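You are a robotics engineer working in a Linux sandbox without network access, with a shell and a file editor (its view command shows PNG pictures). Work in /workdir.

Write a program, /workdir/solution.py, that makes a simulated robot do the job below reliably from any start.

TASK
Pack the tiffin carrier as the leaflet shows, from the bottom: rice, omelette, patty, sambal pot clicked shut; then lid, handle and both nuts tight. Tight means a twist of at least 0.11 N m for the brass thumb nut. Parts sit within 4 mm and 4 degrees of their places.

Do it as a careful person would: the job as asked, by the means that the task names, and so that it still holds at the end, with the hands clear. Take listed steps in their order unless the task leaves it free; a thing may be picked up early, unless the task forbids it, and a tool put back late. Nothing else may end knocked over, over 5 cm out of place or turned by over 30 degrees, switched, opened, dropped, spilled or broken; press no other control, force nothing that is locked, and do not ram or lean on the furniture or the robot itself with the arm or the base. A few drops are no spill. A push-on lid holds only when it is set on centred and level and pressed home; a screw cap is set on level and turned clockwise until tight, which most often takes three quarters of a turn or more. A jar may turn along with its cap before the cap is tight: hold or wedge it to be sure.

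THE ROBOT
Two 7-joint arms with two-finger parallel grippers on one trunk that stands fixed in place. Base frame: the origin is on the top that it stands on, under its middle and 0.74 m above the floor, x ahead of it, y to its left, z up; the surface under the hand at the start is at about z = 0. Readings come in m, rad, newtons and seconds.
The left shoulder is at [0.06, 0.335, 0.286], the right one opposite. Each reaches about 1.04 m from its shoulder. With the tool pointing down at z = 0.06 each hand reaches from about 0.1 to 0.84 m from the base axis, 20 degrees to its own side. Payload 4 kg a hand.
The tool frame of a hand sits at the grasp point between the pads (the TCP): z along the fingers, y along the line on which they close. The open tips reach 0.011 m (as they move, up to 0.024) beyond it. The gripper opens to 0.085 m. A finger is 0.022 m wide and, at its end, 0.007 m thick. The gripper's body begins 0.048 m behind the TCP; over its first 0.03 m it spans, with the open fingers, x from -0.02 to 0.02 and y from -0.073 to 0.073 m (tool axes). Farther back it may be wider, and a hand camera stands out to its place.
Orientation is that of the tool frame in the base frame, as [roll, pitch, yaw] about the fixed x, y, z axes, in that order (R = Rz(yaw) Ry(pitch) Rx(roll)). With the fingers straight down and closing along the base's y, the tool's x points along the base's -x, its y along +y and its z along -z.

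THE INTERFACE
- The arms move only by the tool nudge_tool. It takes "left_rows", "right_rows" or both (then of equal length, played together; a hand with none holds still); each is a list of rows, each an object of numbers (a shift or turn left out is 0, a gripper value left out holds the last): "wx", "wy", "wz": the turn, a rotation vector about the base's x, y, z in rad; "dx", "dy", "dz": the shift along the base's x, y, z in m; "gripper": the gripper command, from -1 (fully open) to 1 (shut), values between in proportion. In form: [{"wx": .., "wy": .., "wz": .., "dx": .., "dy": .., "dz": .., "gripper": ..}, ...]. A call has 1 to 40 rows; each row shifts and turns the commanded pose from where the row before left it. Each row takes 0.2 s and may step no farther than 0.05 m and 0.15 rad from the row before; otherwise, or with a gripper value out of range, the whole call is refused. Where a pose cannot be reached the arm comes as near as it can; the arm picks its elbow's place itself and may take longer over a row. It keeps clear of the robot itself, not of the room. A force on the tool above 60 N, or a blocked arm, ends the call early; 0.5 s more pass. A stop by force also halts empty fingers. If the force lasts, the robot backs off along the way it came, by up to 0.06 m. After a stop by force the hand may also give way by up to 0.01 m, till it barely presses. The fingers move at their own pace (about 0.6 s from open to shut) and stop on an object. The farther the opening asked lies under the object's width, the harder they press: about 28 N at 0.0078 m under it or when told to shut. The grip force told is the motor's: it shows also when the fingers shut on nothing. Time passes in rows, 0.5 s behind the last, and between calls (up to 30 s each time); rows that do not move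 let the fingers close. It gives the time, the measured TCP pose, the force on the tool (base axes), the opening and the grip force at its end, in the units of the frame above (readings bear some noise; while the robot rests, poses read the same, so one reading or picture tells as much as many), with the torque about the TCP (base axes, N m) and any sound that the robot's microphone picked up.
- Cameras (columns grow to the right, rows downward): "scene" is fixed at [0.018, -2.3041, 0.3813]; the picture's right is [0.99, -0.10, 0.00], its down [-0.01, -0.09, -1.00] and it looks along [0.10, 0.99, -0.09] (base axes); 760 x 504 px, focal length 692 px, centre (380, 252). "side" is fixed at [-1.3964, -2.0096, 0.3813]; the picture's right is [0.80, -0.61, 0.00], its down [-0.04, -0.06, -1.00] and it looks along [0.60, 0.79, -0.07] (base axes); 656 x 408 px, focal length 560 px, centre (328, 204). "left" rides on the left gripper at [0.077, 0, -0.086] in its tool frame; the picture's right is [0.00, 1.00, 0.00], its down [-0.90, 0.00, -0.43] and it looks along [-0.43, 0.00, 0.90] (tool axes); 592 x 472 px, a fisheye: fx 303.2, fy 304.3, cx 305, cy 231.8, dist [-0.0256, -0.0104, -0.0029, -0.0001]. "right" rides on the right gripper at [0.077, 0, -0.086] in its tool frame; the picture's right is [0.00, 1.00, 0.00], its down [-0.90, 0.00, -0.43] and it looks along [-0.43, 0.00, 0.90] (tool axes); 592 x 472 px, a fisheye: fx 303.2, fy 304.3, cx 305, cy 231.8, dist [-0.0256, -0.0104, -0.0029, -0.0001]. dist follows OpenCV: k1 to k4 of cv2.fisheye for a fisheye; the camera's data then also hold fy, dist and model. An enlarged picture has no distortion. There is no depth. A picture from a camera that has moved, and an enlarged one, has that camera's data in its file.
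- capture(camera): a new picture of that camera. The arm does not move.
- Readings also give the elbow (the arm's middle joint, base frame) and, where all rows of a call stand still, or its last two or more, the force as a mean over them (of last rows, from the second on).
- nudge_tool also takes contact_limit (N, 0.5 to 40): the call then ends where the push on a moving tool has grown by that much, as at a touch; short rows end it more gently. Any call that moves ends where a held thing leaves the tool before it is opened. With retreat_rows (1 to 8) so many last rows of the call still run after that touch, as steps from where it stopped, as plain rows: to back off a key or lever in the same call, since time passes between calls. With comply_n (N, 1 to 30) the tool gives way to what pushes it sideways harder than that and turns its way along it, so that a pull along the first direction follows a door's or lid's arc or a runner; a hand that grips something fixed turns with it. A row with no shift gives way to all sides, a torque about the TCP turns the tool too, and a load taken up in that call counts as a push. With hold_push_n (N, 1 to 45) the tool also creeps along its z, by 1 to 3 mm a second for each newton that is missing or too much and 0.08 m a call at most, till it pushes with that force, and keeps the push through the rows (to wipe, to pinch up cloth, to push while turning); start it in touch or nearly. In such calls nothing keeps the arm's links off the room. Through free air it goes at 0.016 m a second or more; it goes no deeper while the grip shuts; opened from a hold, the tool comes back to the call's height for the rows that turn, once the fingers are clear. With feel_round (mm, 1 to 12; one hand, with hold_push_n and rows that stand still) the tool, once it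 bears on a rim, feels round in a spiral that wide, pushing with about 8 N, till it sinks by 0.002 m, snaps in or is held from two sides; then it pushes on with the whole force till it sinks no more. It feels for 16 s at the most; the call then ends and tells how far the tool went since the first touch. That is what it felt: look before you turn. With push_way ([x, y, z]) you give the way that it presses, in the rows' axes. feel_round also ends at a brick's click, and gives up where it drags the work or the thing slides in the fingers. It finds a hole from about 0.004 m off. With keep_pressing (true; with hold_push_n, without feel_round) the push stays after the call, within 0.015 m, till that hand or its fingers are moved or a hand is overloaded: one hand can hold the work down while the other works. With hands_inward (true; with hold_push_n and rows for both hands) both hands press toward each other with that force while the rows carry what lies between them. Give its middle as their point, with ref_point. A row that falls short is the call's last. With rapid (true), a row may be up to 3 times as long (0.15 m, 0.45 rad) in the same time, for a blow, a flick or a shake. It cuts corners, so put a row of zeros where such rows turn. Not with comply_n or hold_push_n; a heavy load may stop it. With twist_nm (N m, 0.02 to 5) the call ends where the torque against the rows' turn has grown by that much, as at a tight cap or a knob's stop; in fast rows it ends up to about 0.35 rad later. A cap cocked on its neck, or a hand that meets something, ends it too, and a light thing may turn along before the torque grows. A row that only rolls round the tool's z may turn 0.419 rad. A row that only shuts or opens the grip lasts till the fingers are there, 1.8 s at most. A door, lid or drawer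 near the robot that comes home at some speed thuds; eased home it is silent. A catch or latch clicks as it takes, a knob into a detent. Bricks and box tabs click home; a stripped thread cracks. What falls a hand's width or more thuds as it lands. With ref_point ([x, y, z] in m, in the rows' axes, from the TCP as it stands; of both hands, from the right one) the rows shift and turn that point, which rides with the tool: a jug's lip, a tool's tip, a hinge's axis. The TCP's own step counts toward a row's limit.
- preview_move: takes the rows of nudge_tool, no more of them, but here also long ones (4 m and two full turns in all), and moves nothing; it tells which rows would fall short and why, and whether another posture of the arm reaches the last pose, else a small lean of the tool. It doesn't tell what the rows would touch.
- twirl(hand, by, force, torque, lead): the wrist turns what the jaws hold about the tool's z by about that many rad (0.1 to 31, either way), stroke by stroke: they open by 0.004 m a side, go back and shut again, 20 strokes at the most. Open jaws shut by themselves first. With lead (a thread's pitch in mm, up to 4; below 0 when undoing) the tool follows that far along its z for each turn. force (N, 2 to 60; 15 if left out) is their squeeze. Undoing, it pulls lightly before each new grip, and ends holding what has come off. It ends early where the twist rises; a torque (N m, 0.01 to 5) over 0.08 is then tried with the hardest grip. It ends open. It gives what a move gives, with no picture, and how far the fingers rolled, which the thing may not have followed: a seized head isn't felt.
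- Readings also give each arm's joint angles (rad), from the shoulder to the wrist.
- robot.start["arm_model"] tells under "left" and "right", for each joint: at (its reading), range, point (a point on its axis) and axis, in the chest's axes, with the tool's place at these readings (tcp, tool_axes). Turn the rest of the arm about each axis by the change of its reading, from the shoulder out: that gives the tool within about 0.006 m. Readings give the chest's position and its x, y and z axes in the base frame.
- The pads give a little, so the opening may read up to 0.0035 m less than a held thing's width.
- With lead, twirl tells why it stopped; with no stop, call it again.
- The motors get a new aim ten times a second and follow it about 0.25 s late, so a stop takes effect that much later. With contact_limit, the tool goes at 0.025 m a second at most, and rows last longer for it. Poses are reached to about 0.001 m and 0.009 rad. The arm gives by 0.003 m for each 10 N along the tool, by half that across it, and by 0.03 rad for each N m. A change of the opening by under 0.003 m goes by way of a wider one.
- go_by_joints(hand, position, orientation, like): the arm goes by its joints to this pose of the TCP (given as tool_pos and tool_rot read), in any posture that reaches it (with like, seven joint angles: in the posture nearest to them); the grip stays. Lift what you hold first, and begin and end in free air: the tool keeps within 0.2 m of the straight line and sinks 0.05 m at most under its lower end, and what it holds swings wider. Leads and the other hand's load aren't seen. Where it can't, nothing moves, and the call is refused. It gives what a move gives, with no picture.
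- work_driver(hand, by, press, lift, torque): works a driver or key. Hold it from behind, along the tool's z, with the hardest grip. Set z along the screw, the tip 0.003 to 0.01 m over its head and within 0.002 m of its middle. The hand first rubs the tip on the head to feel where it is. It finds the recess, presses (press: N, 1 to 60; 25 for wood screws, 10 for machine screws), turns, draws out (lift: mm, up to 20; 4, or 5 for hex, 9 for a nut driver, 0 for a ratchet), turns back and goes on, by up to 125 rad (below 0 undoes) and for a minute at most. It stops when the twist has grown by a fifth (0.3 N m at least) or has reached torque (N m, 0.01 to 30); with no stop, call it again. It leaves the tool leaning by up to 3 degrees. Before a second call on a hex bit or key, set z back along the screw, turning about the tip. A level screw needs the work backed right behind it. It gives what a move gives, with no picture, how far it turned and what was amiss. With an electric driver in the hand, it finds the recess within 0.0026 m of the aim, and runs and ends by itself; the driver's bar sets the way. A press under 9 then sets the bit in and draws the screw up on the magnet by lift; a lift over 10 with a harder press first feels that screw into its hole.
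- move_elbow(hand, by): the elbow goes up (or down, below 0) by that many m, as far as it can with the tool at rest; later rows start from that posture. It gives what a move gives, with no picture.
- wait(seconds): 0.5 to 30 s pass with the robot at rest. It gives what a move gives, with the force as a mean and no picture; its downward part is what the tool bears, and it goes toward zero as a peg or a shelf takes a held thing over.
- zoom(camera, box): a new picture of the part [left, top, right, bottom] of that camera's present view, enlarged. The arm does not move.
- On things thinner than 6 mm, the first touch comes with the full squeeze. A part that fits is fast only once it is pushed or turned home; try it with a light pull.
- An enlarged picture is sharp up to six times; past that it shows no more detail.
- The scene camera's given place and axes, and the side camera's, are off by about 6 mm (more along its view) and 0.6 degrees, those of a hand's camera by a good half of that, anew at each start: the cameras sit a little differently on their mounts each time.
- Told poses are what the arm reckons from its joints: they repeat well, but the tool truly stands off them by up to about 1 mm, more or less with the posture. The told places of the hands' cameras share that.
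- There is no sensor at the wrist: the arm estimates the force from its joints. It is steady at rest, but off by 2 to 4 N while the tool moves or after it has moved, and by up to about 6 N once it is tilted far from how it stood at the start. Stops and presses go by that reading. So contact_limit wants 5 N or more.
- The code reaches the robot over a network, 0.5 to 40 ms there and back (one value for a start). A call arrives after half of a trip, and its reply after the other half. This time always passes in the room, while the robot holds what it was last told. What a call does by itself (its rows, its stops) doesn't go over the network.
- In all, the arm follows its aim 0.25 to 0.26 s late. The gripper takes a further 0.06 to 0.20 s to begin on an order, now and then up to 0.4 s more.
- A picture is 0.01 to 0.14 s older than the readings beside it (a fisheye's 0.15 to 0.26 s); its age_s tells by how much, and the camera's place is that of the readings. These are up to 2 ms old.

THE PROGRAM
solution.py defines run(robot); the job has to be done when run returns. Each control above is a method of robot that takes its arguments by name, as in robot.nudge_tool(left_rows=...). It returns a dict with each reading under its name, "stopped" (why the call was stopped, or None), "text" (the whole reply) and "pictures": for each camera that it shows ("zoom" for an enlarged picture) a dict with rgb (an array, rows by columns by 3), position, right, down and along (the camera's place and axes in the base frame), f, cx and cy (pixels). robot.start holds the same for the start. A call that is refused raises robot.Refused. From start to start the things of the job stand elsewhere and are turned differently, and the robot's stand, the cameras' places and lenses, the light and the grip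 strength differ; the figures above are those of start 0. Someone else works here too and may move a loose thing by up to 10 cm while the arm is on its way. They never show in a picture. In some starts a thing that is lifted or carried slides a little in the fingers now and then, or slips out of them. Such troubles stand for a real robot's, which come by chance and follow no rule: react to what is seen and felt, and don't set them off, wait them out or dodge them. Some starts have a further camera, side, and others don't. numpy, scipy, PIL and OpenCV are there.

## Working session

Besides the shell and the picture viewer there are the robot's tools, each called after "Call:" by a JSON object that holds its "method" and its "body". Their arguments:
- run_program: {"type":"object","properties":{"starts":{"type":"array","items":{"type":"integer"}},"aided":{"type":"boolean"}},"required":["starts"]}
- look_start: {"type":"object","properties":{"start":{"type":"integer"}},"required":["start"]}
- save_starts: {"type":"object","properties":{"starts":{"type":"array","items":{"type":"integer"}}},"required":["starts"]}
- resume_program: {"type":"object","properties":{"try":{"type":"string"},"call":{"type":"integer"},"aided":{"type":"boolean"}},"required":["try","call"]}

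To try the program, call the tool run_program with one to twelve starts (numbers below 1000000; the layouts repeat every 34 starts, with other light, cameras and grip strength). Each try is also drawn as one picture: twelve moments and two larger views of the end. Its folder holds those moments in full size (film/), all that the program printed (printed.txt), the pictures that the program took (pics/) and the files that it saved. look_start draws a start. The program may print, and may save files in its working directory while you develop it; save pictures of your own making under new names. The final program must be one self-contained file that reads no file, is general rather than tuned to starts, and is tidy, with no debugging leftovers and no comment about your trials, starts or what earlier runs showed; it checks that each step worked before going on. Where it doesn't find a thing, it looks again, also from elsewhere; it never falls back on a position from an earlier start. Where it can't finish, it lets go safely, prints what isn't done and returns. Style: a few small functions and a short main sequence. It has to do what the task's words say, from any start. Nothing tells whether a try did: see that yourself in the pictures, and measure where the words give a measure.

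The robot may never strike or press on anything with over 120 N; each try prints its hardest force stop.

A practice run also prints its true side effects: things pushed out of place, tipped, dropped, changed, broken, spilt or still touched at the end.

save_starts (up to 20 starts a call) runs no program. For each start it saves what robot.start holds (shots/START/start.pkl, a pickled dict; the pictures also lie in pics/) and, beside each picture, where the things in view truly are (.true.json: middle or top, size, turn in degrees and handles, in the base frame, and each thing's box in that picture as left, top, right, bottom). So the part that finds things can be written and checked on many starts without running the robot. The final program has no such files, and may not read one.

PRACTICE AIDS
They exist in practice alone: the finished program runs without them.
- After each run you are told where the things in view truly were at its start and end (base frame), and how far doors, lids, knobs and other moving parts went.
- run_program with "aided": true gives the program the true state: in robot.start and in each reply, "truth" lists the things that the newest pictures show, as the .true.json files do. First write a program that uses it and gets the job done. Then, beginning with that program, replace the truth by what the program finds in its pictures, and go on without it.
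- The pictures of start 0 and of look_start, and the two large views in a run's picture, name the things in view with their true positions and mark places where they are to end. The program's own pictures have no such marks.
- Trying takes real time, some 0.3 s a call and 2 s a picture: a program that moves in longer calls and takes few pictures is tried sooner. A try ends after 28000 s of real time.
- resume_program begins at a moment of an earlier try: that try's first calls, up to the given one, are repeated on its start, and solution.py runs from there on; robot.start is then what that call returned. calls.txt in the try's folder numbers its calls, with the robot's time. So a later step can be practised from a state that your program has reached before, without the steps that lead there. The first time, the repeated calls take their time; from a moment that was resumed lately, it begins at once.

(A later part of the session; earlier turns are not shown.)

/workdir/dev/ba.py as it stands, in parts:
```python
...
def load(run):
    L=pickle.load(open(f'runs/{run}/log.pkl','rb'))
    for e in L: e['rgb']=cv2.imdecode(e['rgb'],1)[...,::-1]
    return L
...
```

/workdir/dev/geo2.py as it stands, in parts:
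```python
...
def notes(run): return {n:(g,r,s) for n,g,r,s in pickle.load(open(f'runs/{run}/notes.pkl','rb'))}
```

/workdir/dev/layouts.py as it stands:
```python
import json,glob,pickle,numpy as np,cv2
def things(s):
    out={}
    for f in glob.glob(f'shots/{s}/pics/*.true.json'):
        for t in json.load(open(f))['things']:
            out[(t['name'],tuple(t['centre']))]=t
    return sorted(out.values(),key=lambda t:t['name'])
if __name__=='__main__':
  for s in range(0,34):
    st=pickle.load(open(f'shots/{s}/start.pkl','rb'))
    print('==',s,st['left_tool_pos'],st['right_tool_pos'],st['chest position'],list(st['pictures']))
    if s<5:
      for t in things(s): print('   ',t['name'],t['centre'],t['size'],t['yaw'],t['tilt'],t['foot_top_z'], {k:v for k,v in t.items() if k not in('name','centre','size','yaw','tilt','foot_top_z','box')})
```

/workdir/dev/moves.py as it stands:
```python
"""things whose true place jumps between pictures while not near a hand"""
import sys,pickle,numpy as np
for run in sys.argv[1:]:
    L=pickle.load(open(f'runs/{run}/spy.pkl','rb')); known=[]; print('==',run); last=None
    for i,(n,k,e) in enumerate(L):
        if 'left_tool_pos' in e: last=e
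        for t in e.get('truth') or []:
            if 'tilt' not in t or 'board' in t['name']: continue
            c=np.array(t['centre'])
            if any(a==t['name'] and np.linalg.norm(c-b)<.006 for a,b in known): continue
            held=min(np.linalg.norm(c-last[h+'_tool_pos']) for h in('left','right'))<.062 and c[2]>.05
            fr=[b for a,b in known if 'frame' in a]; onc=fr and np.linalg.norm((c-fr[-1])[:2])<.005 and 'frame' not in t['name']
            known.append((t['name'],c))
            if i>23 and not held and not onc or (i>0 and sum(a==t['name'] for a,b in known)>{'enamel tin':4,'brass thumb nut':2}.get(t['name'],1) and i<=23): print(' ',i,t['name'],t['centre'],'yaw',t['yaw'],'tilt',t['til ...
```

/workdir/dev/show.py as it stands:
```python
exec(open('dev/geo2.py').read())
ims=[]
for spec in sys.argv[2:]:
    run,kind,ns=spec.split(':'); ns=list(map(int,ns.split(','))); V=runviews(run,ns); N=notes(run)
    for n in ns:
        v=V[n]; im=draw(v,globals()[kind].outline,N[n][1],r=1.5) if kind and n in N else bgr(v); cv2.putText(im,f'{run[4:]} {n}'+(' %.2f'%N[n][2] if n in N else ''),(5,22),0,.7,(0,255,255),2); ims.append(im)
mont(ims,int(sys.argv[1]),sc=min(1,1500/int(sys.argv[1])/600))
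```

```bash
cd /workdir && cat > dev/slips.py <<'E'
import sys,pickle,glob,re,numpy as np
np.set_printoptions(precision=0,suppress=True)
for r in sorted(sum([glob.glob(f'runs/{a}*') for a in sys.argv[1:]],[])):
  try: T=open(r+'/out.txt').read().split('\n'); L=pickle.load(open(r+'/spy.pkl','rb'))
  except Exception: continue
  kind=None; ts=None; last=-9; n=0; out=[]
  for l in T:
    m=re.match(r'\[(\d+) (\d+)s\]\s+(.*)',l)
    if not m: continue
    i,t,s=int(m[1]),int(m[2]),m[3]
    if s.startswith('PACK'): kind=s[5:]
    if s.startswith('squeeze'): ts=t; n+=1; sq=s[8:]
    if s.startswith('lower'): ts=None
    if ts and ('thud' in s or 'left the tool' in s):
      e=L[i][2]; k=L[i][1]; h=k.get('hand') or ('left' if 'left_rows' in k else 'right')
      out.append(f"   {i} {kind} {sq} after {t-ts}s at {np.array(e[h+'_tool_pos'])*1e3} {L[i][0][:5]} {'thud' if 'thud' in s else ''} {'left' if 'left the' in s else ''}"); ts=None
  print(r[5:],'grips',n,'slips',len(out)); print(*out,sep='\n') if out else 0
E
python dev/slips.py 008 009 010; python dev/moves.py 010_start4 010_start5 010_start9 010_start31
```

```text
008_start0 grips 0 slips 0
008_start11 grips 0 slips 0
008_start15 grips 0 slips 0
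008_start17 grips 0 slips 0
008_start18 grips 0 slips 0
008_start2 grips 0 slips 0
008_start21 grips 0 slips 0
008_start26 grips 0 slips 0
008_start30 grips 0 slips 0
008_start33 grips 0 slips 0
008_start7 grips 0 slips 0
008_start9 grips 0 slips 0
009_start0 grips 9 slips 0
009_start13 grips 12 slips 3
   36 tin w 3.6 g 31.3 after 2s at [188. 277. 103.] nudge  left
   210 omelette w 54.4 g 4.6 after 7s at [468. 252. 330.] go_by thud left
   392 tin w 3.6 g 31.1 after 4s at [ 465. -199.  328.] nudge thud left
009_start17 grips 11 slips 1
   368 tin w 3.7 g 20.7 after 2s at [ 471. -366.  104.] nudge  left
009_start2 grips 13 slips 0
009_start8 grips 8 slips 0
009_start9 grips 4 slips 2
   82 rice w 52.4 g 3.4 after 6s at [284. 402. 342.] go_by thud left
   129 rice w 55.3 g 3.2 after 2s at [564. 315.  76.] nudge  left
010_start1 grips 15 slips 0
010_start10 grips 6 slips 4
   86 rice w 53.0 g 3.9 after 1s at [168. 262.  42.] nudge  left
   131 rice w 53.0 g 3.2 after 1s at [168. 262.  44.] nudge  left
   175 rice w 53.0 g 2.9 after 1s at [172. 262.  47.] nudge  left
   216 rice w 52.6 g 3.1 after 1s at [168. 262.  41.] nudge  left
010_start21 grips 17 slips 0
010_start3 grips 9 slips 0
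010_start30 grips 20 slips 1
   597 nut w 25.6 g 21.1 after 4s at [ 475. -590.  285.] nudge thud left
010_start31 grips 2 slips 1
   177 rice w 53.1 g 3.8 after 213s at [369. 563. 387.] go_by thud left
010_start33 grips 1 slips 0
010_start4 grips 4 slips 2
   112 rice w 55.2 g 2.9 after 11s at [202. 152. 281.] nudge thud 
   175 rice w 55.2 g 3.0 after 24s at [247.  38. 163.] nudge thud left
010_start5 grips 2 slips 1
   88 rice w 52.5 g 3.6 after 9s at [341.  15. 330.] go_by thud left
010_start6 grips 20 slips 3
   302 patty w 50.4 g 2.6 after 23s at [309.  26. 184.] nudge  left
   577 nut w 24.9 g 33.3 after 3s at [ 229. -319.  211.] nudge thud 
   663 nut w 25.5 g 34.2 after 2s at [ 451. -473.   78.] nudge  left
010_start7 grips 11 slips 0
010_start9 grips 19 slips 5
   151 tin w 3.6 g 21.3 after 2s at [465. 223. 103.] nudge  left
   264 omelette w 54.7 g 2.7 after 4s at [392. 339. 288.] nudge  left
   650 handle w 24.0 g 25.0 after 50s at [298. 544.  78.] nudge thud 
   747 handle w 24.0 g 24.8 after 67s at [336. 503.  83.] nudge thud 
   757 handle w 24.0 g 24.8 after 8s at [486. 335. 330.] go_by thud left
== 010_start4
  89 rice mound [0.376, 0.532, 0.028] yaw 67.0 tilt 1
  90 rice mound [0.376, 0.532, 0.018] yaw 67.0 tilt 1
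  112 rice mound [0.212, 0.15, 0.024] yaw -60.0 tilt 0
== 010_start5
  88 rice mound [0.34, 0.01, 0.032] yaw 140.0 tilt 0
== 010_start9
  93 rice mound [0.559, 0.313, 0.027] yaw 63.0 tilt 1
  94 rice mound [0.561, 0.313, 0.017] yaw 63.0 tilt 1
  226 spring onion omelette [0.459, 0.274, 0.028] yaw -87.0 tilt 0
  227 spring onion omelette [0.459, 0.275, 0.018] yaw -87.0 tilt 0
  232 spring onion omelette [0.445, 0.289, 0.017] yaw -87.0 tilt 0
  233 spring onion omelette [0.393, 0.338, 0.017] yaw -86.0 tilt 0
  391 potato patty [0.447, -0.454, 0.047] yaw -103.0 tilt 3
  392 potato patty [0.46, -0.488, 0.024] yaw -103.0 tilt 3
  393 potato patty [0.46, -0.486, 0.013] yaw -103.0 tilt 3
  534 sambal pot lid [0.459, -0.485, 0.017] yaw 120.0 tilt 2
  535 sambal pot lid [0.458, -0.485, 0.006] yaw 120.0 tilt 1
  624 tiffin frame [0.318, -0.048, 0.142] yaw -89.0 tilt 28
  624 enamel tin [0.32, -0.009, 0.069] yaw -90.0 tilt 28
  624 enamel tin [0.319, -0.03, 0.105] yaw -89.0 tilt 28
  624 enamel tin [0.317, -0.069, 0.18] yaw 91.0 tilt 28
  624 rice mound [0.319, -0.025, 0.057] yaw 30.0 tilt 28
  624 potato patty [0.318, -0.069, 0.124] yaw -31.0 tilt 24
  624 sambal pot [0.318, -0.087, 0.162] yaw -38.0 tilt 28
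  624 enamel lid [0.316, -0.084, 0.206] yaw 102.0 tilt 28
  624 sambal pot lid [0.317, -0.092, 0.172] yaw -172.0 tilt 28
  629 tiffin frame [0.321, 0.018, 0.119] yaw -86.0 tilt 0
  629 rice mound [0.32, 0.0, 0.032] yaw 37.0 tilt 0
  629 spring onion omelette [0.316, 0.014, 0.067] yaw -105.0 tilt 0
  629 potato patty [0.317, 0.039, 0.111] yaw -31.0 tilt 0
  629 sambal pot [0.309, 0.029, 0.155] yaw -89.0 tilt 0
  629 sambal pot lid [0.309, 0.029, 0.166] yaw 141.0 tilt 0
  650 carrying handle [0.29, 0.533, 0.029] yaw -79.0 tilt 3
  747 carrying handle [0.334, 0.507, 0.03] yaw 90.0 tilt 4
  757 carrying handle [0.472, 0.362, 0.032] yaw 13.0 tilt 0
== 010_start31
  177 rice mound [0.366, 0.54, 0.024] yaw 24.0 tilt 0
```

```bash
cd /workdir && grep -n -v "hold 0\|rod 0\|lower\|squeeze\|locate" runs/010_start9/out.txt | cut -c1-190 | sed -n 1,75p
```

```text
1:[23 27s] survey 13 board [339.2   13.68   0.05] frame [322.53  11.76  89.27]
2:[23 27s] PACK tin
3:[23 27s]  plan tin left lean 0 
13:[58 91s]  seated [ 0.44  1.36  6.22  1.52 -0.08 -0.57]
14:[58 91s] PACK rice
15:[58 91s]  plan rice left lean 33 relay
19:[96 155s]  plan rice left lean 0 
28:[140 225s]  seated [-0.53 -0.69 10.66  0.18 -0.12 59.86]
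29:[140 225s] PACK tin
30:[140 225s]  plan tin left lean 0 
33:[151 244s]   ! nudge_tool  stopped in row 1 (left hand): the held thing left the tool; the commanded pose is now the measured one
34:trouble: stopped in row 1 (left hand): the held thing left the tool; the commanded pose is now the measured one
35:[168 268s] survey 11 board [339.06  14.26   0.04] frame [321.79  12.56  90.  ]
36:[168 268s] PACK tin
37:[168 268s]  plan tin left lean 0 
47:[204 328s]  seated [-0.18  0.33 46.38  0.1   0.15  0.3 ]
48:[204 328s] PACK omelette
49:[204 328s]  plan omelette left lean 11 relay
53:[229 366s]  plan omelette left lean 0 
54:trouble: the omelette is not where it was
55:[250 400s] survey 10 board [339.02  13.9    0.05] frame [321.98  12.77  89.85]
56:[250 400s] PACK omelette
57:[250 400s]  plan omelette left lean 0 
60:[264 436s]   ! nudge_tool  stopped in row 7 (left hand): the held thing left the tool; the commanded pose is now the measured one
61:trouble: stopped in row 7 (left hand): the held thing left the tool; the commanded pose is now the measured one
63:[287 473s] survey 10 board [339.24  14.08   0.04] frame [321.98  12.77  89.85]
64:[287 473s] PACK omelette
65:[287 473s]  plan omelette left lean 0 
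74:[324 540s]  seated [ 0.17 -0.04 51.88 -0.28  0.37 59.66]
75:[324 540s] PACK tin
76:[324 540s]  plan tin left lean 7 
86:[364 597s]  seated [-0.85  0.4  88.78 -0.03  0.27  0.06]
87:[364 597s] PACK patty
88:[364 597s]  plan patty right lean 31 relay
92:[395 654s]  plan patty right lean 0 
101:[435 715s]  seated [  0.51  -0.13  94.16  -0.77   0.14 140.17]
102:[435 715s] PACK tin
103:[435 715s]  plan tin right lean 0 
113:[475 772s]  seated [  0.8   -0.67 130.2   -0.26  -0.11 179.53]
114:[475 772s] PACK sambal pot
115:[475 772s]  plan sambal pot left lean 0 
124:[515 831s]  seated [ -0.27  -0.26 133.62   0.37  -0.56  40.12]
125:[515 831s] PACK pot lid
126:[515 831s]  plan pot lid right lean 22 relay
130:[537 875s]  plan pot lid right lean 0 
138:[566 920s]   ! nudge_tool snap 
140:[571 924s]  seated [ -0.87  -0.33 149.91  -0.37  -0.15 139.81]
141:[571 924s] PACK lid
142:[571 924s]  plan lid left lean 0 
151:[606 980s]  seated [ -1.06   1.18 172.08  -0.07   0.3   37.22]
152:[606 980s] PACK handle
153:[606 980s]  plan handle left lean 0 
157:trouble: the carrier is not where it was
158:[645 1033s] survey 3 board [337.98  13.84   0.16] frame [325.14  15.97  92.88]
159:[645 1033s] PACK handle
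160:[645 1033s]  plan handle left lean 0 
161:[650 1046s]   ! nudge_tool thud 
162:trouble: the handle is not where it was
163:[669 1070s] survey 3 board [337.81  13.51  -0.16] frame [325.14  15.97  92.88]
164:[669 1070s] PACK handle
165:[669 1070s]  plan handle left lean 3 
166:trouble: the handle is not where it was
167:[693 1108s] survey 3 board [339.05  13.7    0.04] frame [325.14  15.97  92.88]
168:[693 1108s] PACK handle
169:[693 1108s]  plan handle left lean 3 
175:trouble: the handle does not show between the fingers
176:[742 1177s] survey 3 board [337.95  14.04   0.16] frame [319.82  18.21  94.1 ]
177:[742 1177s] PACK handle
178:[742 1177s]  plan handle left lean 4 
179:[747 1197s]   ! nudge_tool thud 
182:[757 1213s]   ! go_by_joints thud stopped (left hand): the held thing left the tool; the commanded pose is now the measured one
183:trouble: stopped (left hand): the held thing left the tool; the commanded pose is now the measured one
184:Traceback (most recent call last):
185:  File "solution.py", line 1381, in run
186:    try: globals().get('main',_run)(SPY)
```

```bash
cd /workdir && python dev/calls.py 010_start9 606-651 735-757 | grep -v "wait\|zoom\|capture" | cut -c1-175; sed -n 153,183p runs/010_start9/out.txt | cut -c1-170
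```

```text
--
607 nudge_tool 2 rows [ 0.   0.  65.9] [0. 0. 0.]  -> t980.9 l [324.5  15.8 331. ] [-179.8   -0.1  -49.9] w62.7 g0.0 F[0.1 0.8 1.5]    
608 nudge_tool 1 rows [-0.4 -0.2 -1. ] [0. 0. 0.]  -> t981.6 l [323.6  15.6 329.6] [-179.8    0.1  -49.9] w62.7 g0.1 F[-0.3 -0.2  2.6]    
609 go_by_joints [494.5   8.7 330. ] like [0.64, 0.55, 0.0, 1.03, 0.0, 1.56, 0.83] -> t984.8 l [494.6   8.7 329.6] [-179.9    0.1  -84.6] w62.7 g0.1 F[-1.1 -0.6  1.7] J[0.62, 
610 nudge_tool 9 rows [  -0.1    0.  -244.4] [-0.1 -0.   0.2] grip 40.0  -> t987.1 l [495.    9.   84.3] [-180.    -0.2  -84.1] w39.9 g0.1 F[-0.1  0.4  3.3]    
613 nudge_tool 2 rows [-2.  1.  0.] [-1.5 -0.5  0. ]  -> t989.6 l [492.    9.6  85.3] [-179.5   -1.7  -84.1] w39.9 g0.1 F[-1.2 -0.1  2.2]    
614 nudge_tool 2 rows [1. 1. 0.] [0. 0. 0.]  -> t990.6 l [493.   10.7  85.2] [-179.5   -1.7  -84. ] w39.9 g0.0 F[-2.3 -0.3  1.1]    
615 nudge_tool 11 rows [  0.2  -1.7 -50.3] [ 0.   0.3 -0. ] {'contact_limit': 9} -> t993.3 l [493.8   8.6  34. ] [180.   -1.7 -84.1] w39.9 g0.1 F[ 0.  -0.5  2.7]    
616 nudge_tool 2 rows [0. 0. 1.] [0. 0. 0.]  -> t994.2 l [492.9   8.7  34.9] [180.   -1.7 -84.1] w39.9 g0.1 F[0.7 0.6 1.7]    
617 nudge_tool 3 rows [0. 0. 0.] [0. 0. 0.] grip 0.0  -> t995.7 l [492.9   8.7  34.8] [180.   -1.7 -84.1] w24.0 g25.0 F[0.2 0.6 1.9]    
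618 nudge_tool 5 rows [-0.2  1.4 50. ] [0. 0. 0.]  -> t997.3 l [492.9  10.3  84.9] [180.   -1.7 -84.1] w5.6 g22.9 F[-1.9  0.   1.8]    
619 nudge_tool 7 rows [  0.    0.  245.1] [0. 0. 0.]  -> t999.2 l [492.9  10.3 330.9] [180.   -1.7 -84.1] w5.6 g22.6 F[-1.2  0.3  0.9]    
620 go_by_joints [320.9 189.8 330. ] like [0.5, -0.04, 0.0, 1.82, -0.0, 1.36, 1.03] -> t1001.9 l [320.7 189.9 330.1] [-180.    -0.1  -86.9] w5.6 g23.1 F[ 0.  -0.6  1.6] J[0.43
621 nudge_tool 2 rows [  0.2  -0.1 -47.9] [ 0.1  0.  -0.3]  -> t1003.0 l [321.  190.  281.3] [179.9   0.  -87.5] w5.6 g22.9 F[-0.5  0.8  1.7]    
624 nudge_tool 5 rows [   6.4 -131.9    0.6] [-0.  -0.   0.4]  -> t1005.7 l [327.3  58.3 283. ] [-180.    0.  -87.] w5.6 g22.6 F[0.  2.2 3.2]    
629 nudge_tool 2 rows [ 0.   0.  47.1] [0. 0. 0.]  -> t1009.3 l [327.5  58.2 329.4] [-180.     0.1  -87.1] w5.6 g22.8 F[ 0.1 -0.7  0.3]    
630 go_by_joints [482.1 277.2 380. ] like [0.12, 0.25, 0.0, 1.33, 0.0, 1.56, 1.41] -> t1012.0 l [482.4 277.5 379.8] [179.9   0.  -87.7] w5.6 g22.7 F[-0.1 -1.6  3.3] J[0.16, 0.
631 go_by_joints [338.9 499.1 380. ] like [-0.56, 0.02, 0.0, 1.6, 0.0, 1.52, 2.13] -> t1014.8 l [338.8 499.3 379.7] [179.8   0.1 -89.8] w5.6 g22.8 F[ 0.1 -1.1  1.4] J[-0.46, 0
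632 go_by_joints [ 359.5 -425.9  410. ] like [-0.3, -0.01, 0.0, 1.54, 0.0, 1.61, 1.87] -> t1017.0 r [ 359.3 -425.9  409.6] [179.8  -0.1  90.1] w57.6 g0.1 F[-0.2 -3.1  0.4] J[-
635 go_by_joints [485.2 332.5 410. ] like [-0.01, 0.26, 0.0, 1.23, 0.0, 1.66, 1.58] -> t1020.5 l [485.1 332.4 410.1] [179.8   0.1 -89.9] w5.6 g23.0 F[-0.4  0.6  0.9] J[-0.02, 
636 go_by_joints [359.2 154.1 410. ] like [0.53, 0.07, 0.0, 1.46, 0.0, 1.62, 1.04] -> t1022.7 l [358.6 153.7 409.6] [179.8   0.1 -89.9] w5.6 g22.9 F[ 0.  -0.4  2.4] J[0.48, 0.
639 go_by_joints [359.  374.1 410. ] like [-0.15, -0.04, 0.0, 1.57, 0.0, 1.61, 1.73] -> t1026.6 l [358.7 374.5 409.8] [179.8   0.1 -89.9] w5.6 g23.0 F[ 1.5 -1.   0.6] J[0.1, -
642 go_by_joints [ 480.  -279.7  410. ] like [0.13, 0.26, 0.0, 1.23, 0.0, 1.66, 1.45] -> t1029.9 r [ 480.1 -279.3  409.5] [-179.8    0.    90.5] w57.6 g0.1 F[-1.  -2.6 -0.4] J
643 go_by_joints [ 359.3 -145.9  410. ] like [0.57, 0.09, 0.0, 1.44, 0.0, 1.62, 1.0] -> t1031.9 r [ 358.7 -145.8  409.5] [-180.     0.    89.9] w57.6 g0.1 F[-0.6 -2.2  0.6] J[
646 go_by_joints [ 480.6 -383.8  380. ] like [-0.12, 0.25, 0.0, 1.33, 0.0, 1.56, 1.69] -> t1037.9 r [ 480.4 -384.3  379.9] [-179.9   -0.1   89.9] w57.6 g0.1 F[-1.2 -1.   2.8] 
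647 go_by_joints [ 339.3 -620.   380. ] like [-0.8, 0.2, 0.0, 1.4, 0.0, 1.54, 2.37] -> t1040.6 r [ 338.6 -620.4  379.9] [179.9   0.2  89.9] w57.6 g0.1 F[-0.1 -2.7  1.5] J[-0.8
648 go_by_joints [298.6 498.7 330. ] like [-0.63, -0.04, 0.0, 1.83, -0.0, 1.36, 2.31] -> t1043.1 l [298.1 498.8 329.8] [-179.8   -0.1  -95.9] w5.6 g22.8 F[ 0.1 -0.3  1.7] J[-0
649 nudge_tool 2 rows [ 0.4 45.2  0.2] [ 0.1  0.2 -0. ]  -> t1044.2 l [298.4 544.3 329.3] [179.6   0.2 -96. ] w5.6 g22.7 F[-0.5 -2.2  1.5]    
650 nudge_tool 9 rows [   0.1   -0.3 -252. ] [-0.3 -0.4  0.1] grip 40.0  -> t1046.5 l [298.  544.1  77.6] [-179.9   -0.4  -96. ] w39.9 g0.0 F[ 0.  -0.6  2.2]  thud  
--
736 go_by_joints [358.8 373.7 410. ] like [-0.15, -0.04, 0.0, 1.57, 0.0, 1.61, 1.72] -> t1171.0 l [358.5 374.1 409.7] [179.9  -0.1 -89.9] w5.6 g22.8 F[ 0.2 -1.3  1.9] J[0.05, 
739 go_by_joints [ 479.9 -279.   410. ] like [0.13, 0.26, 0.0, 1.23, 0.0, 1.66, 1.45] -> t1174.2 r [ 480.2 -278.3  410. ] [179.9   0.1  90.5] w57.6 g0.1 F[-0.9 -2.1  1.7] J[0.
740 go_by_joints [ 359.2 -146.3  410. ] like [0.57, 0.09, 0.0, 1.44, -0.0, 1.62, 1.0] -> t1176.2 r [ 359.3 -146.4  410.3] [-179.9    0.2   89.9] w57.6 g0.1 F[ 0.2 -2.   1.4] J
743 go_by_joints [ 480.6 -383.7  380. ] like [-0.12, 0.25, 0.0, 1.33, 0.0, 1.56, 1.69] -> t1182.5 r [ 480.7 -384.1  379.5] [-179.9   -0.1   90.3] w57.6 g0.0 F[ 0.  -1.1  2. ] 
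744 go_by_joints [ 339.3 -620.   380. ] like [-0.8, 0.2, 0.0, 1.4, 0.0, 1.54, 2.37] -> t1185.2 r [ 339.2 -620.6  379.9] [-180.    -0.1   90.3] w57.6 g0.0 F[-2.3 -0.7  1.4] J[-
745 go_by_joints [335. 499. 330.] like [-0.62, 0.06, 0.0, 1.73, -0.05, 1.4, -0.95] -> t1193.6 l [334.6 499.4 329.3] [-179.9    3.7   90.2] w5.6 g23.0 F[ 0.4 -1.2  1.9] J[-0.45
746 nudge_tool 1 rows [0.4 3.  0.7] [-0.  -0.1 -0.1]  -> t1194.3 l [335.2 501.9 330.2] [-179.9    3.7   90.1] w5.6 g23.3 F[ 0.2 -1.   0.4]    
747 nudge_tool 9 rows [  -0.2    0.5 -247.9] [-0.  -0.1  0. ] grip 40.0  -> t1197.4 l [336.3 503.1  83.3] [179.8   3.6  90.1] w39.9 g0.0 F[0.7 0.8 1.4]  thud  
750 nudge_tool 2 rows [-2.  4. -1.] [1.5 0.  0. ]  -> t1199.8 l [334.2 507.6  82.5] [179.9   2.2  90.1] w39.9 g0.0 F[-0.3  0.3  1. ]    
751 nudge_tool 11 rows [ -0.3  -1.9 -50.4] [ 0.1 -0.2  0.1] {'contact_limit': 9} -> t1202.5 l [333.7 504.6  31.9] [179.6   2.2  90.1] w39.9 g0.1 F[-0.9 -0.8  2.7]    
752 nudge_tool 2 rows [0. 1. 0.] [0. 0. 0.]  -> t1203.5 l [333.7 505.6  31.9] [179.5   2.2  90.1] w39.9 g0.1 F[ 0.2 -1.8  2.1]    
753 nudge_tool 3 rows [0. 0. 0.] [0. 0. 0.] grip 0.0  -> t1205.0 l [333.6 505.6  31.8] [179.5   2.2  90.1] w24.0 g24.8 F[-0.3 -1.6  2. ]    
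754 nudge_tool 5 rows [-0.4  1.9 50. ] [0. 0. 0.]  -> t1206.5 l [333.  507.9  81.6] [179.5   2.2  90.1] w24.0 g24.8 F[-1.2  0.1  0.5]    
755 nudge_tool 7 rows [  0.    0.  248.4] [0. 0. 0.]  -> t1208.5 l [333.  507.8 330.5] [179.5   2.2  90. ] w24.0 g24.8 F[-0.6 -0.2  0.8]    
756 nudge_tool 1 rows [ 0.  -8.8 -0.5] [0.  0.  0.1]  -> t1209.2 l [332.8 499.1 329.7] [179.5   2.2  90. ] w24.0 g24.8 F[-0.4  0.2  1.9]    
757 go_by_joints [485.1 335.  330. ] like [-0.02, 0.26, 0.0, 1.47, 0.0, 1.41, -0.01] -> t1213.0 l [485.5 335.  330.1] [180.    0.    1.7] w0.0 g20.4 F[-0.3 -0.4  2.4] J[-0.04,
[606 980s]  plan handle left lean 0 
[612 988s]   locate handle 0.42 at [493.42   8.2    7.63] tilt 1.7 | err [-0.75  0.89] foot 8 tilt 0 dyaw -0.0 moved 1.3
[617 996s]   squeeze w 24.0 g 25.0
[623 1004s]   rod 0.68 [ 0.41 -3.2   0.  ] err [-0.58  0.76 -0.09]
trouble: the carrier is not where it was
[645 1033s] survey 3 board [337.98  13.84   0.16] frame [325.14  15.97  92.88]
[645 1033s] PACK handle
[645 1033s]  plan handle left lean 0 
[650 1046s]   ! nudge_tool thud 
trouble: the handle is not where it was
[669 1070s] survey 3 board [337.81  13.51  -0.16] frame [325.14  15.97  92.88]
[669 1070s] PACK handle
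[669 1070s]  plan handle left lean 3 
trouble: the handle is not where it was
[693 1108s] survey 3 board [339.05  13.7    0.04] frame [325.14  15.97  92.88]
[693 1108s] PACK handle
[693 1108s]  plan handle left lean 3 
[700 1123s]   locate handle 0.40 at [290.34 528.42   4.28] tilt 3.1 | err [ 0.12 -3.27] foot 0 tilt 3 dyaw -0.4 moved 1.0
[705 1130s]   squeeze w 24.0 g 24.8
[713 1141s]   rod 0.66 [-6.71  1.93  0.01] err [-1.09  0.05 -0.09]
[716 1144s]   rod 0.77 [-3.93  2.56 -0.  ] err [-0.9   0.52 -0.06]
[719 1147s]   hold 0.37 [ 4.33  0.07  3.25 -0.04 -5.54 -0.51] at [325.57  20.49 257.91] tilt 5.7 | err [ 1.7  -0.94] foot 227 tilt 5 dyaw -0.6 g 22.8
trouble: the handle does not show between the fingers
[742 1177s] survey 3 board [337.95  14.04   0.16] frame [319.82  18.21  94.1 ]
[742 1177s] PACK handle
[742 1177s]  plan handle left lean 4 
[747 1197s]   ! nudge_tool thud 
[749 1198s]   locate handle 0.42 at [334.1 504.7   4.9] tilt 2.2 | err [-0.05 -1.38] foot 0 tilt 4 dyaw 0.2 moved 7.4
[753 1205s]   squeeze w 24.0 g 24.8
[757 1213s]   ! go_by_joints thud stopped (left hand): the held thing left the tool; the commanded pose is now the measured one
trouble: stopped (left hand): the held thing left the tool; the commanded pose is now the measured one
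```

```bash
cd /workdir && cat dev/geo2.py; awk '/PACK handle/{f=1} f' runs/010_start7/out.txt | cut -c1-170 | head -12; grep -h -A9 "plan handle" runs/010_start{1,6,21,30}/out.txt | grep "handle\|hold" | cut -c1-150; python - <<'E'
import pickle
for s in (7,):
  print([ (n,round(sc,2)) for n,g,p,sc in pickle.load(open(f'runs/010_start{s}/notes.pkl','rb')) if n>400][:60])
E
```

```text
import sys,glob,pickle,json; sys.path.insert(0,'dev')
exec(''.join(open(f).read() for f in sorted(glob.glob('src/*.py'))))
np.set_printoptions(precision=2,suppress=True,linewidth=200)
def tpose(t): return pose(np.array(t['centre'])-[0,0,t['size'][2]/2])@turn(z=np.radians(t['yaw']))
def loadviews(run):
    out=[]
    for tag,t,p,cam,tool,w,hand,mount in pickle.load(open(f'runs/{run}/views.pkl','rb')):
        p=dict(p,rgb=cv2.imdecode(p['rgb'],1)[...,::-1].copy()); v=View(p,cam,tool,hand_boxes(w)[:10] if np.isscalar(w) else w); v.tag,v.t,v.hand,v.mount=tag,t,hand,mount; out.append(v)
    return out
def draw(view,outline,place,im=None,col=(255,0,255),sc=1,r=1):
    if im is None: im=cv2.resize(view.picture['rgb'][...,::-1],None,fx=sc,fy=sc,interpolation=cv2.INTER_CUBIC)
    e=outline(apply(inverse(place),view.eye)/MM); P=apply(place,e[:,:3]*MM); al=e[:,3:6]@place[:3,:3].T
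    P=P+e[:,6:]*MM*unit(np.cross(P-view.eye,al)); ok=view.shows(P)
    for (u,v),o in zip((to_pixels(view.picture,view.camera,P)*sc-.5).clip(-9999,9999),ok):
        if o: cv2.circle(im,(int(u*16),int(v*16)),int(16*r),col,-1,cv2.LINE_AA,4)
    return im
def mont(ims,cols,out='dev/a.png',sc=1):
    ims=[cv2.resize(i,None,fx=sc,fy=sc,interpolation=cv2.INTER_AREA) if sc!=1 else i for i in ims]
    H=max(i.shape[0] for i in ims);W=max(i.shape[1] for i in ims); M=np.zeros((-(-len(ims)//cols)*H,cols*W,3),np.uint8)
    for k,im in enumerate(ims): M[k//cols*H:k//cols*H+im.shape[0],k%cols*W:k%cols*W+im.shape[1]]=im
    cv2.imwrite(out,M)
bgr=lambda v:v.picture['rgb'][...,::-1].copy()
from scipy.optimize import least_squares
def shape_fit(groups,make,p0,sig,reaches=(4,3,2,1.2,.8,.5,.4,.3),wob=.3):
    """groups: list of (views, pose); make(p)->outline.  joint fit of the shape, poses and a small per-view shift"""
    keys=list(p0); x=np.array([p0[k] for k in keys],float); x0=x.copy(); S=np.array([sig.get(k,2) for k in keys])
    poses=[g[1].copy() for g in groups]; eyes={}
    for gi,(vs,_) in enumerate(groups):
        for v in vs: eyes.setdefault((gi,tuple(v.eye.round(4))),len(eyes))
    W=np.zeros((len(eyes),3)); n=len(x)+4*len(groups)+3*len(eyes)
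    for reach in reaches:
        J=[];R=[];Wt=[]
        for gi,(vs,_) in enumerate(groups):
            for v in vs:
                ei=eyes[gi,tuple(v.eye.round(4))]; pl=shift(*W[ei]*MM)@poses[gi]; eye=apply(inverse(pl),v.eye)/MM
                def pts(x):
                    e=make(dict(zip(keys,x)))(eye); P=apply(pl,e[:,:3]*MM); return P+e[:,6:]*MM*unit(np.cross(P-v.eye,e[:,3:6]@pl[:3,:3].T))
                P=pts(x); ok=v.shows(P); f=edge_offsets(v,make(dict(zip(keys,x))),pl,reach*MM)
                if not len(f): continue
                j=np.zeros((len(f),n))
                for k in range(len(x)):
                    for d in(1e-4,-1e-4):
                        y=x.copy(); y[k]+=d; Q=pts(y)
                        if Q.shape==P.shape: j[:,k]=np.sum((Q-P)[ok]*f[:,3:6],1)/d/MM; break
                o=len(x)+4*gi; j[:,o:o+3]=f[:,3:6]; j[:,o+3]=np.cross(f[:,:3]-pl[:3,3],f[:,3:6])[:,2]/.06
                o=len(x)+4*len(groups)+3*ei; j[:,o:o+3]=f[:,3:6]
                J.append(j);R.append(f[:,6]/MM);Wt.append(f[:,7])
        J=np.vstack(J);R=np.concatenate(R);Wt=np.concatenate(Wt); st=np.zeros(n)
        pri=np.r_[S,np.tile([5,5,1e-3,5],len(groups)),np.full(3*len(eyes),wob)]; pv=np.r_[x0-x,np.zeros(4*len(groups)),-W.ravel()]
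        for sp in np.array([1,.7,.5,.35,.25])*reach:
            w=Wt/(1+((R-J@st)/sp)**2)**2/reach**2
            st=np.linalg.solve(J.T*w@J+np.diag(pri**-2.),J.T*w@R+pv/pri**2)
        x+=st[:len(x)]
        for gi in range(len(groups)):
            d=st[len(x)+4*gi:][:4]; poses[gi]=shift(*d[:3]*MM)@poses[gi]@turn(z=d[3]/60)
        W+=st[len(x)+4*len(groups):].reshape(-1,3)
    res=R-J@st; print({k:round(float(a),2) for k,a in zip(keys,x)},'inl',np.mean(abs(res)<.2).round(2),'wob',W.std(0))
    for g,p in zip(groups,poses): print('  pose err',difference(p,g[1])[:3]*1e3,np.degrees(difference(p,g[1])[5]).round(2))
    return dict(zip(keys,x)),poses,lambda gi,v:shift(*W[eyes[gi,tuple(v.eye.round(4))]]*MM)@poses[gi]
def footpose(t):
    p=tpose(t); p[2,3]=t['foot_top_z'][0]; return p
ALL=lambda:[loadviews('006_start8'),loadviews('006_start13')]
def groups_of(runs,tag): return [([v for v in V if v.tag==tag],footpose([v for v in V if v.tag==tag][0].t)) for V in runs if any(v.tag==tag for v in V)]
from layouts import things
def startviews(s):
    st=pickle.load(open(f'shots/{s}/start.pkl','rb')); out=[]
    for h in HANDS:
        p=st['pictures'][h]; out.append(View(p,camera_pose(p),pose(st[h+'_tool_pos'],Rotation.from_euler('xyz',st[h+'_tool_rot']).as_matrix()),hand_boxes(st[h+'_width'])[:10]))
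    return out
def truth_of(s):
    T=[t for t in things(s) if 'tilt' in t]; b=[t for t in T if 'board' in t['name']]
    return T,(pose((*b[0]['centre'][:2],0))@turn(z=np.radians(b[0]['yaw']+90)) if b else None)
SURV=[0,2,9,11,15,17,18,21,26,30,33]
def loadspy(run):
    L=pickle.load(open(f'runs/{run}/spy.pkl','rb'))
    for n,k,e in L:
        for p in e.get('pictures',{}).values(): p['rgb']=cv2.imdecode(p['rgb'],1)[...,::-1].copy()
    return L
class Replay:
    Refused=RuntimeError
    def __init__(s,L): s.L=L; s.start=L[0][2]; s.i=0
    def __getattr__(s,name):
        def g(**k):
            s.i+=1; assert s.L[s.i][0]==name,(s.i,name,s.L[s.i][0]); return s.L[s.i][2]
        return g
NM={'enamel tin':TIN,'enamel lid':LID,'spring onion omelette':OMELETTE,'brass thumb nut':NUT,'potato patty':PATTY,'sambal pot':POT,'rice mound':RICE,'sambal pot lid':POT_LID,'tiffin frame':FRAME,'carrying handle':HANDLE}
def runviews(run,ns=None):
    out={}
    for n,t,p,cam,tool,w,hand,mount in pickle.load(open(f'runs/{run}/views.pkl','rb')):
        if ns is None or n in ns:
            p=dict(p,rgb=cv2.imdecode(p['rgb'],1)[...,::-1].copy()); v=View(p,cam,tool,w); v.n,v.t,v.hand,v.mount=n,t,hand,mount; out[n]=v
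    return out
def notes(run): return {n:(g,r,s) for n,g,r,s in pickle.load(open(f'runs/{run}/notes.pkl','rb'))}
[442 699s] PACK handle
[442 699s]  plan handle right lean 0 
trouble: the handle is not where it was
[472 760s] survey 3 board [284.24 -48.7   -0.52] frame [162.69 -60.2   53.61]
[472 760s] PACK handle
[472 760s]  plan handle right lean 0 
trouble: the handle is not where it was
[495 810s] survey 3 board [283.99 -49.18  -0.56] frame [162.69 -60.2   53.61]
[495 810s] PACK handle
[495 810s]  plan handle right lean 0 
trouble: the handle is not where it was
[518 860s] survey 3 board [284.26 -48.69  -0.55] frame [162.69 -60.2   53.61]
[483 831s]  plan handle left lean 0 
[488 840s]   locate handle 0.48 at [453.07 210.9    7.64] tilt 1.9 | err [-0.23 -0.34] foot 8 tilt 0 dyaw -0.2 moved 1.1
[506 863s]   hold 0.61 [-0.3  -0.27 -1.21 -0.24 -0.24  0.13] at [278.92 219.24 252.85] tilt 0.6 | err [-0.32  0.36] foot 253 tilt 1 dyaw -0.2 g 32.1
[510 867s]   hold 0.58 [-0.03  0.07 -1.11  0.02  0.27 -0.02] at [279.07 219.31 232.64] tilt 0.8 | err [-0.16  0.54] foot 234 tilt 1 dyaw -0.2 g 32.1
[515 871s]   hold 0.58 [ 0.32 -0.01 -0.59 -0.17 -0.23  0.04] at [279.1  219.92 221.94] tilt 0.5 | err [-0.05  0.06] foot 224 tilt 1 dyaw -0.3 g 31.5
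[520 877s]   locate handle 0.46 at [280.02 219.71 200.86] tilt 1.3 | err [-0.15  0.23] foot 204 tilt 0 dyaw -0.5 moved 0.6
[526 804s]  plan handle left lean 0 
[532 815s]   locate handle 0.51 at [467.47  17.71   7.69] tilt 1.4 | err [ 0.67 -0.74] foot 8 tilt 0 dyaw 0.4 moved 0.8
[551 840s]   hold 0.64 [ 1.7   0.18 -2.91 -0.23 -5.56  0.25] at [306.54  27.15 252.33] tilt 5.2 | err [-0.17 -1.05] foot 253 tilt 1 dyaw 0.7 g 34.0
[556 844s]   hold 0.65 [-0.04 -0.03  0.03 -0.05 -0.24  0.09] at [306.29  25.23 233.26] tilt 0.1 | err [ 0.25 -1.73] foot 230 tilt 4 dyaw 0.7 g 33.5
[559 847s]   hold 0.58 [ 0.01  0.   -0.02 -0.07  0.32 -0.12] at [306.59  24.84 222.24] tilt 0.4 | err [ 0.49 -1.  ] foot 219 tilt 4 dyaw 0.6 g 33.5
[564 852s]   locate handle 0.48 at [307.63  23.78 202.7 ] tilt 1.1 | err [ 0.2  -0.98] foot 204 tilt 0 dyaw 0.5 moved 1.8
[531 838s]  plan handle left lean 0 
[537 846s]   locate handle 0.57 at [440.45 -17.17   7.63] tilt 1.7 | err [0.23 0.55] foot 8 tilt 0 dyaw -0.2 moved 0.5
[556 869s]   hold 0.50 [ 1.33  0.08 -5.    0.01 -5.66  0.11] at [234.21  -5.65 249.85] tilt 5.6 | err [ 0.62 -0.99] foot 252 tilt 2 dyaw 0.4 g 36.6
[562 875s]   hold 0.61 [-1.2  -0.11  1.55  0.16  5.41 -0.06] at [234.55  -7.47 235.33] tilt 5.6 | err [ 0.84 -0.2 ] foot 233 tilt 4 dyaw -0.0 g 37.1
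[568 880s]   hold 0.59 [ 0.48  0.01 -0.98 -0.03 -0.28 -0.08] at [234.24  -6.1  222.4 ] tilt 0.6 | err [0.02 0.74] foot 224 tilt 2 dyaw -0.0 g 36.5
[573 886s]   locate handle 0.56 at [234.35  -6.07 201.32] tilt 1.0 | err [0.04 1.19] foot 204 tilt 0 dyaw 0.4 moved 0.8
[518 806s]  plan handle right lean 11 relay
[526 832s]   locate handle 0.57 at [ 416.79 -115.87    7.78] tilt 0.9 | err [-0.01 -0.54] foot 8 tilt 0 dyaw 0.5 moved 1.2
[539 860s]  plan handle right lean 0 
[545 868s]   locate handle 0.54 at [ 379.44 -447.82    7.7 ] tilt 1.8 | err [-0.34  0.1 ] foot 8 tilt 0 dyaw -0.5 moved 1.1
[567 901s]   hold 0.62 [ 1.4  -0.12 -5.91 -0.22  0.21 -0.03] at [323.26 -89.43 249.13] tilt 0.6 | err [-0.63 -0.64] foot 253 tilt 2 dyaw 0.1 g 20.5
[573 906s]   hold 0.62 [-0.02 -0.02  0.26 -0.09  0.25 -0.06] at [323.12 -88.38 234.8 ] tilt 0.5 | err [ 0.07 -0.57] foot 238 tilt 2 dyaw 0.1 g 20.6
[576 908s]   hold 0.65 [-0.01 -0.07  0.48 -0.06  0.24 -0.09] at [323.21 -87.87 223.88] tilt 0.7 | err [ 0.21 -0.17] foot 227 tilt 2 dyaw 0.0 g 20.7
[581 914s]   locate handle 0.50 at [322.07 -89.52 198.78] tilt 0.9 | err [-0.76 -1.18] foot 204 tilt 0 dyaw -0.3 moved 1.2
[(406, np.float64(0.88)), (414, np.float64(0.88)), (423, np.float64(0.73)), (426, np.float64(0.79)), (429, np.float64(0.8)), (434, np.float64(0.81)), (442, np.float64(0.88)), (453, np.float64(0.35)), (472, np.float64(0.89)), (472, np.float64(0.8)), (472, np.float64(0.7)), (472, np.float64(0.62)), (477, np.float64(0.38)), (495, np.float64(0.91)), (495, np.float64(0.86)), (495, np.float64(0.62)), (495, np.float64(0.6)), (500, np.float64(0.39)), (518, np.float64(0.87)), (518, np.float64(0.81)), (518, np.float64(0.7)), (518, np.float64(0.6)), (523, np.float64(0.37)), (541, np.float64(0.9)), (541, np.float64(0.8)), (541, np.float64(0.67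)), (541, np.float64(0.62)), (546, np.float64(0.34))]
```

```bash
cd /workdir && python dev/show.py 3 010_start7:HANDLE:453 010_start9:HANDLE:612 010_start21:HANDLE:537,556,573 010_start30:HANDLE:567
```

```text
(no output)
```

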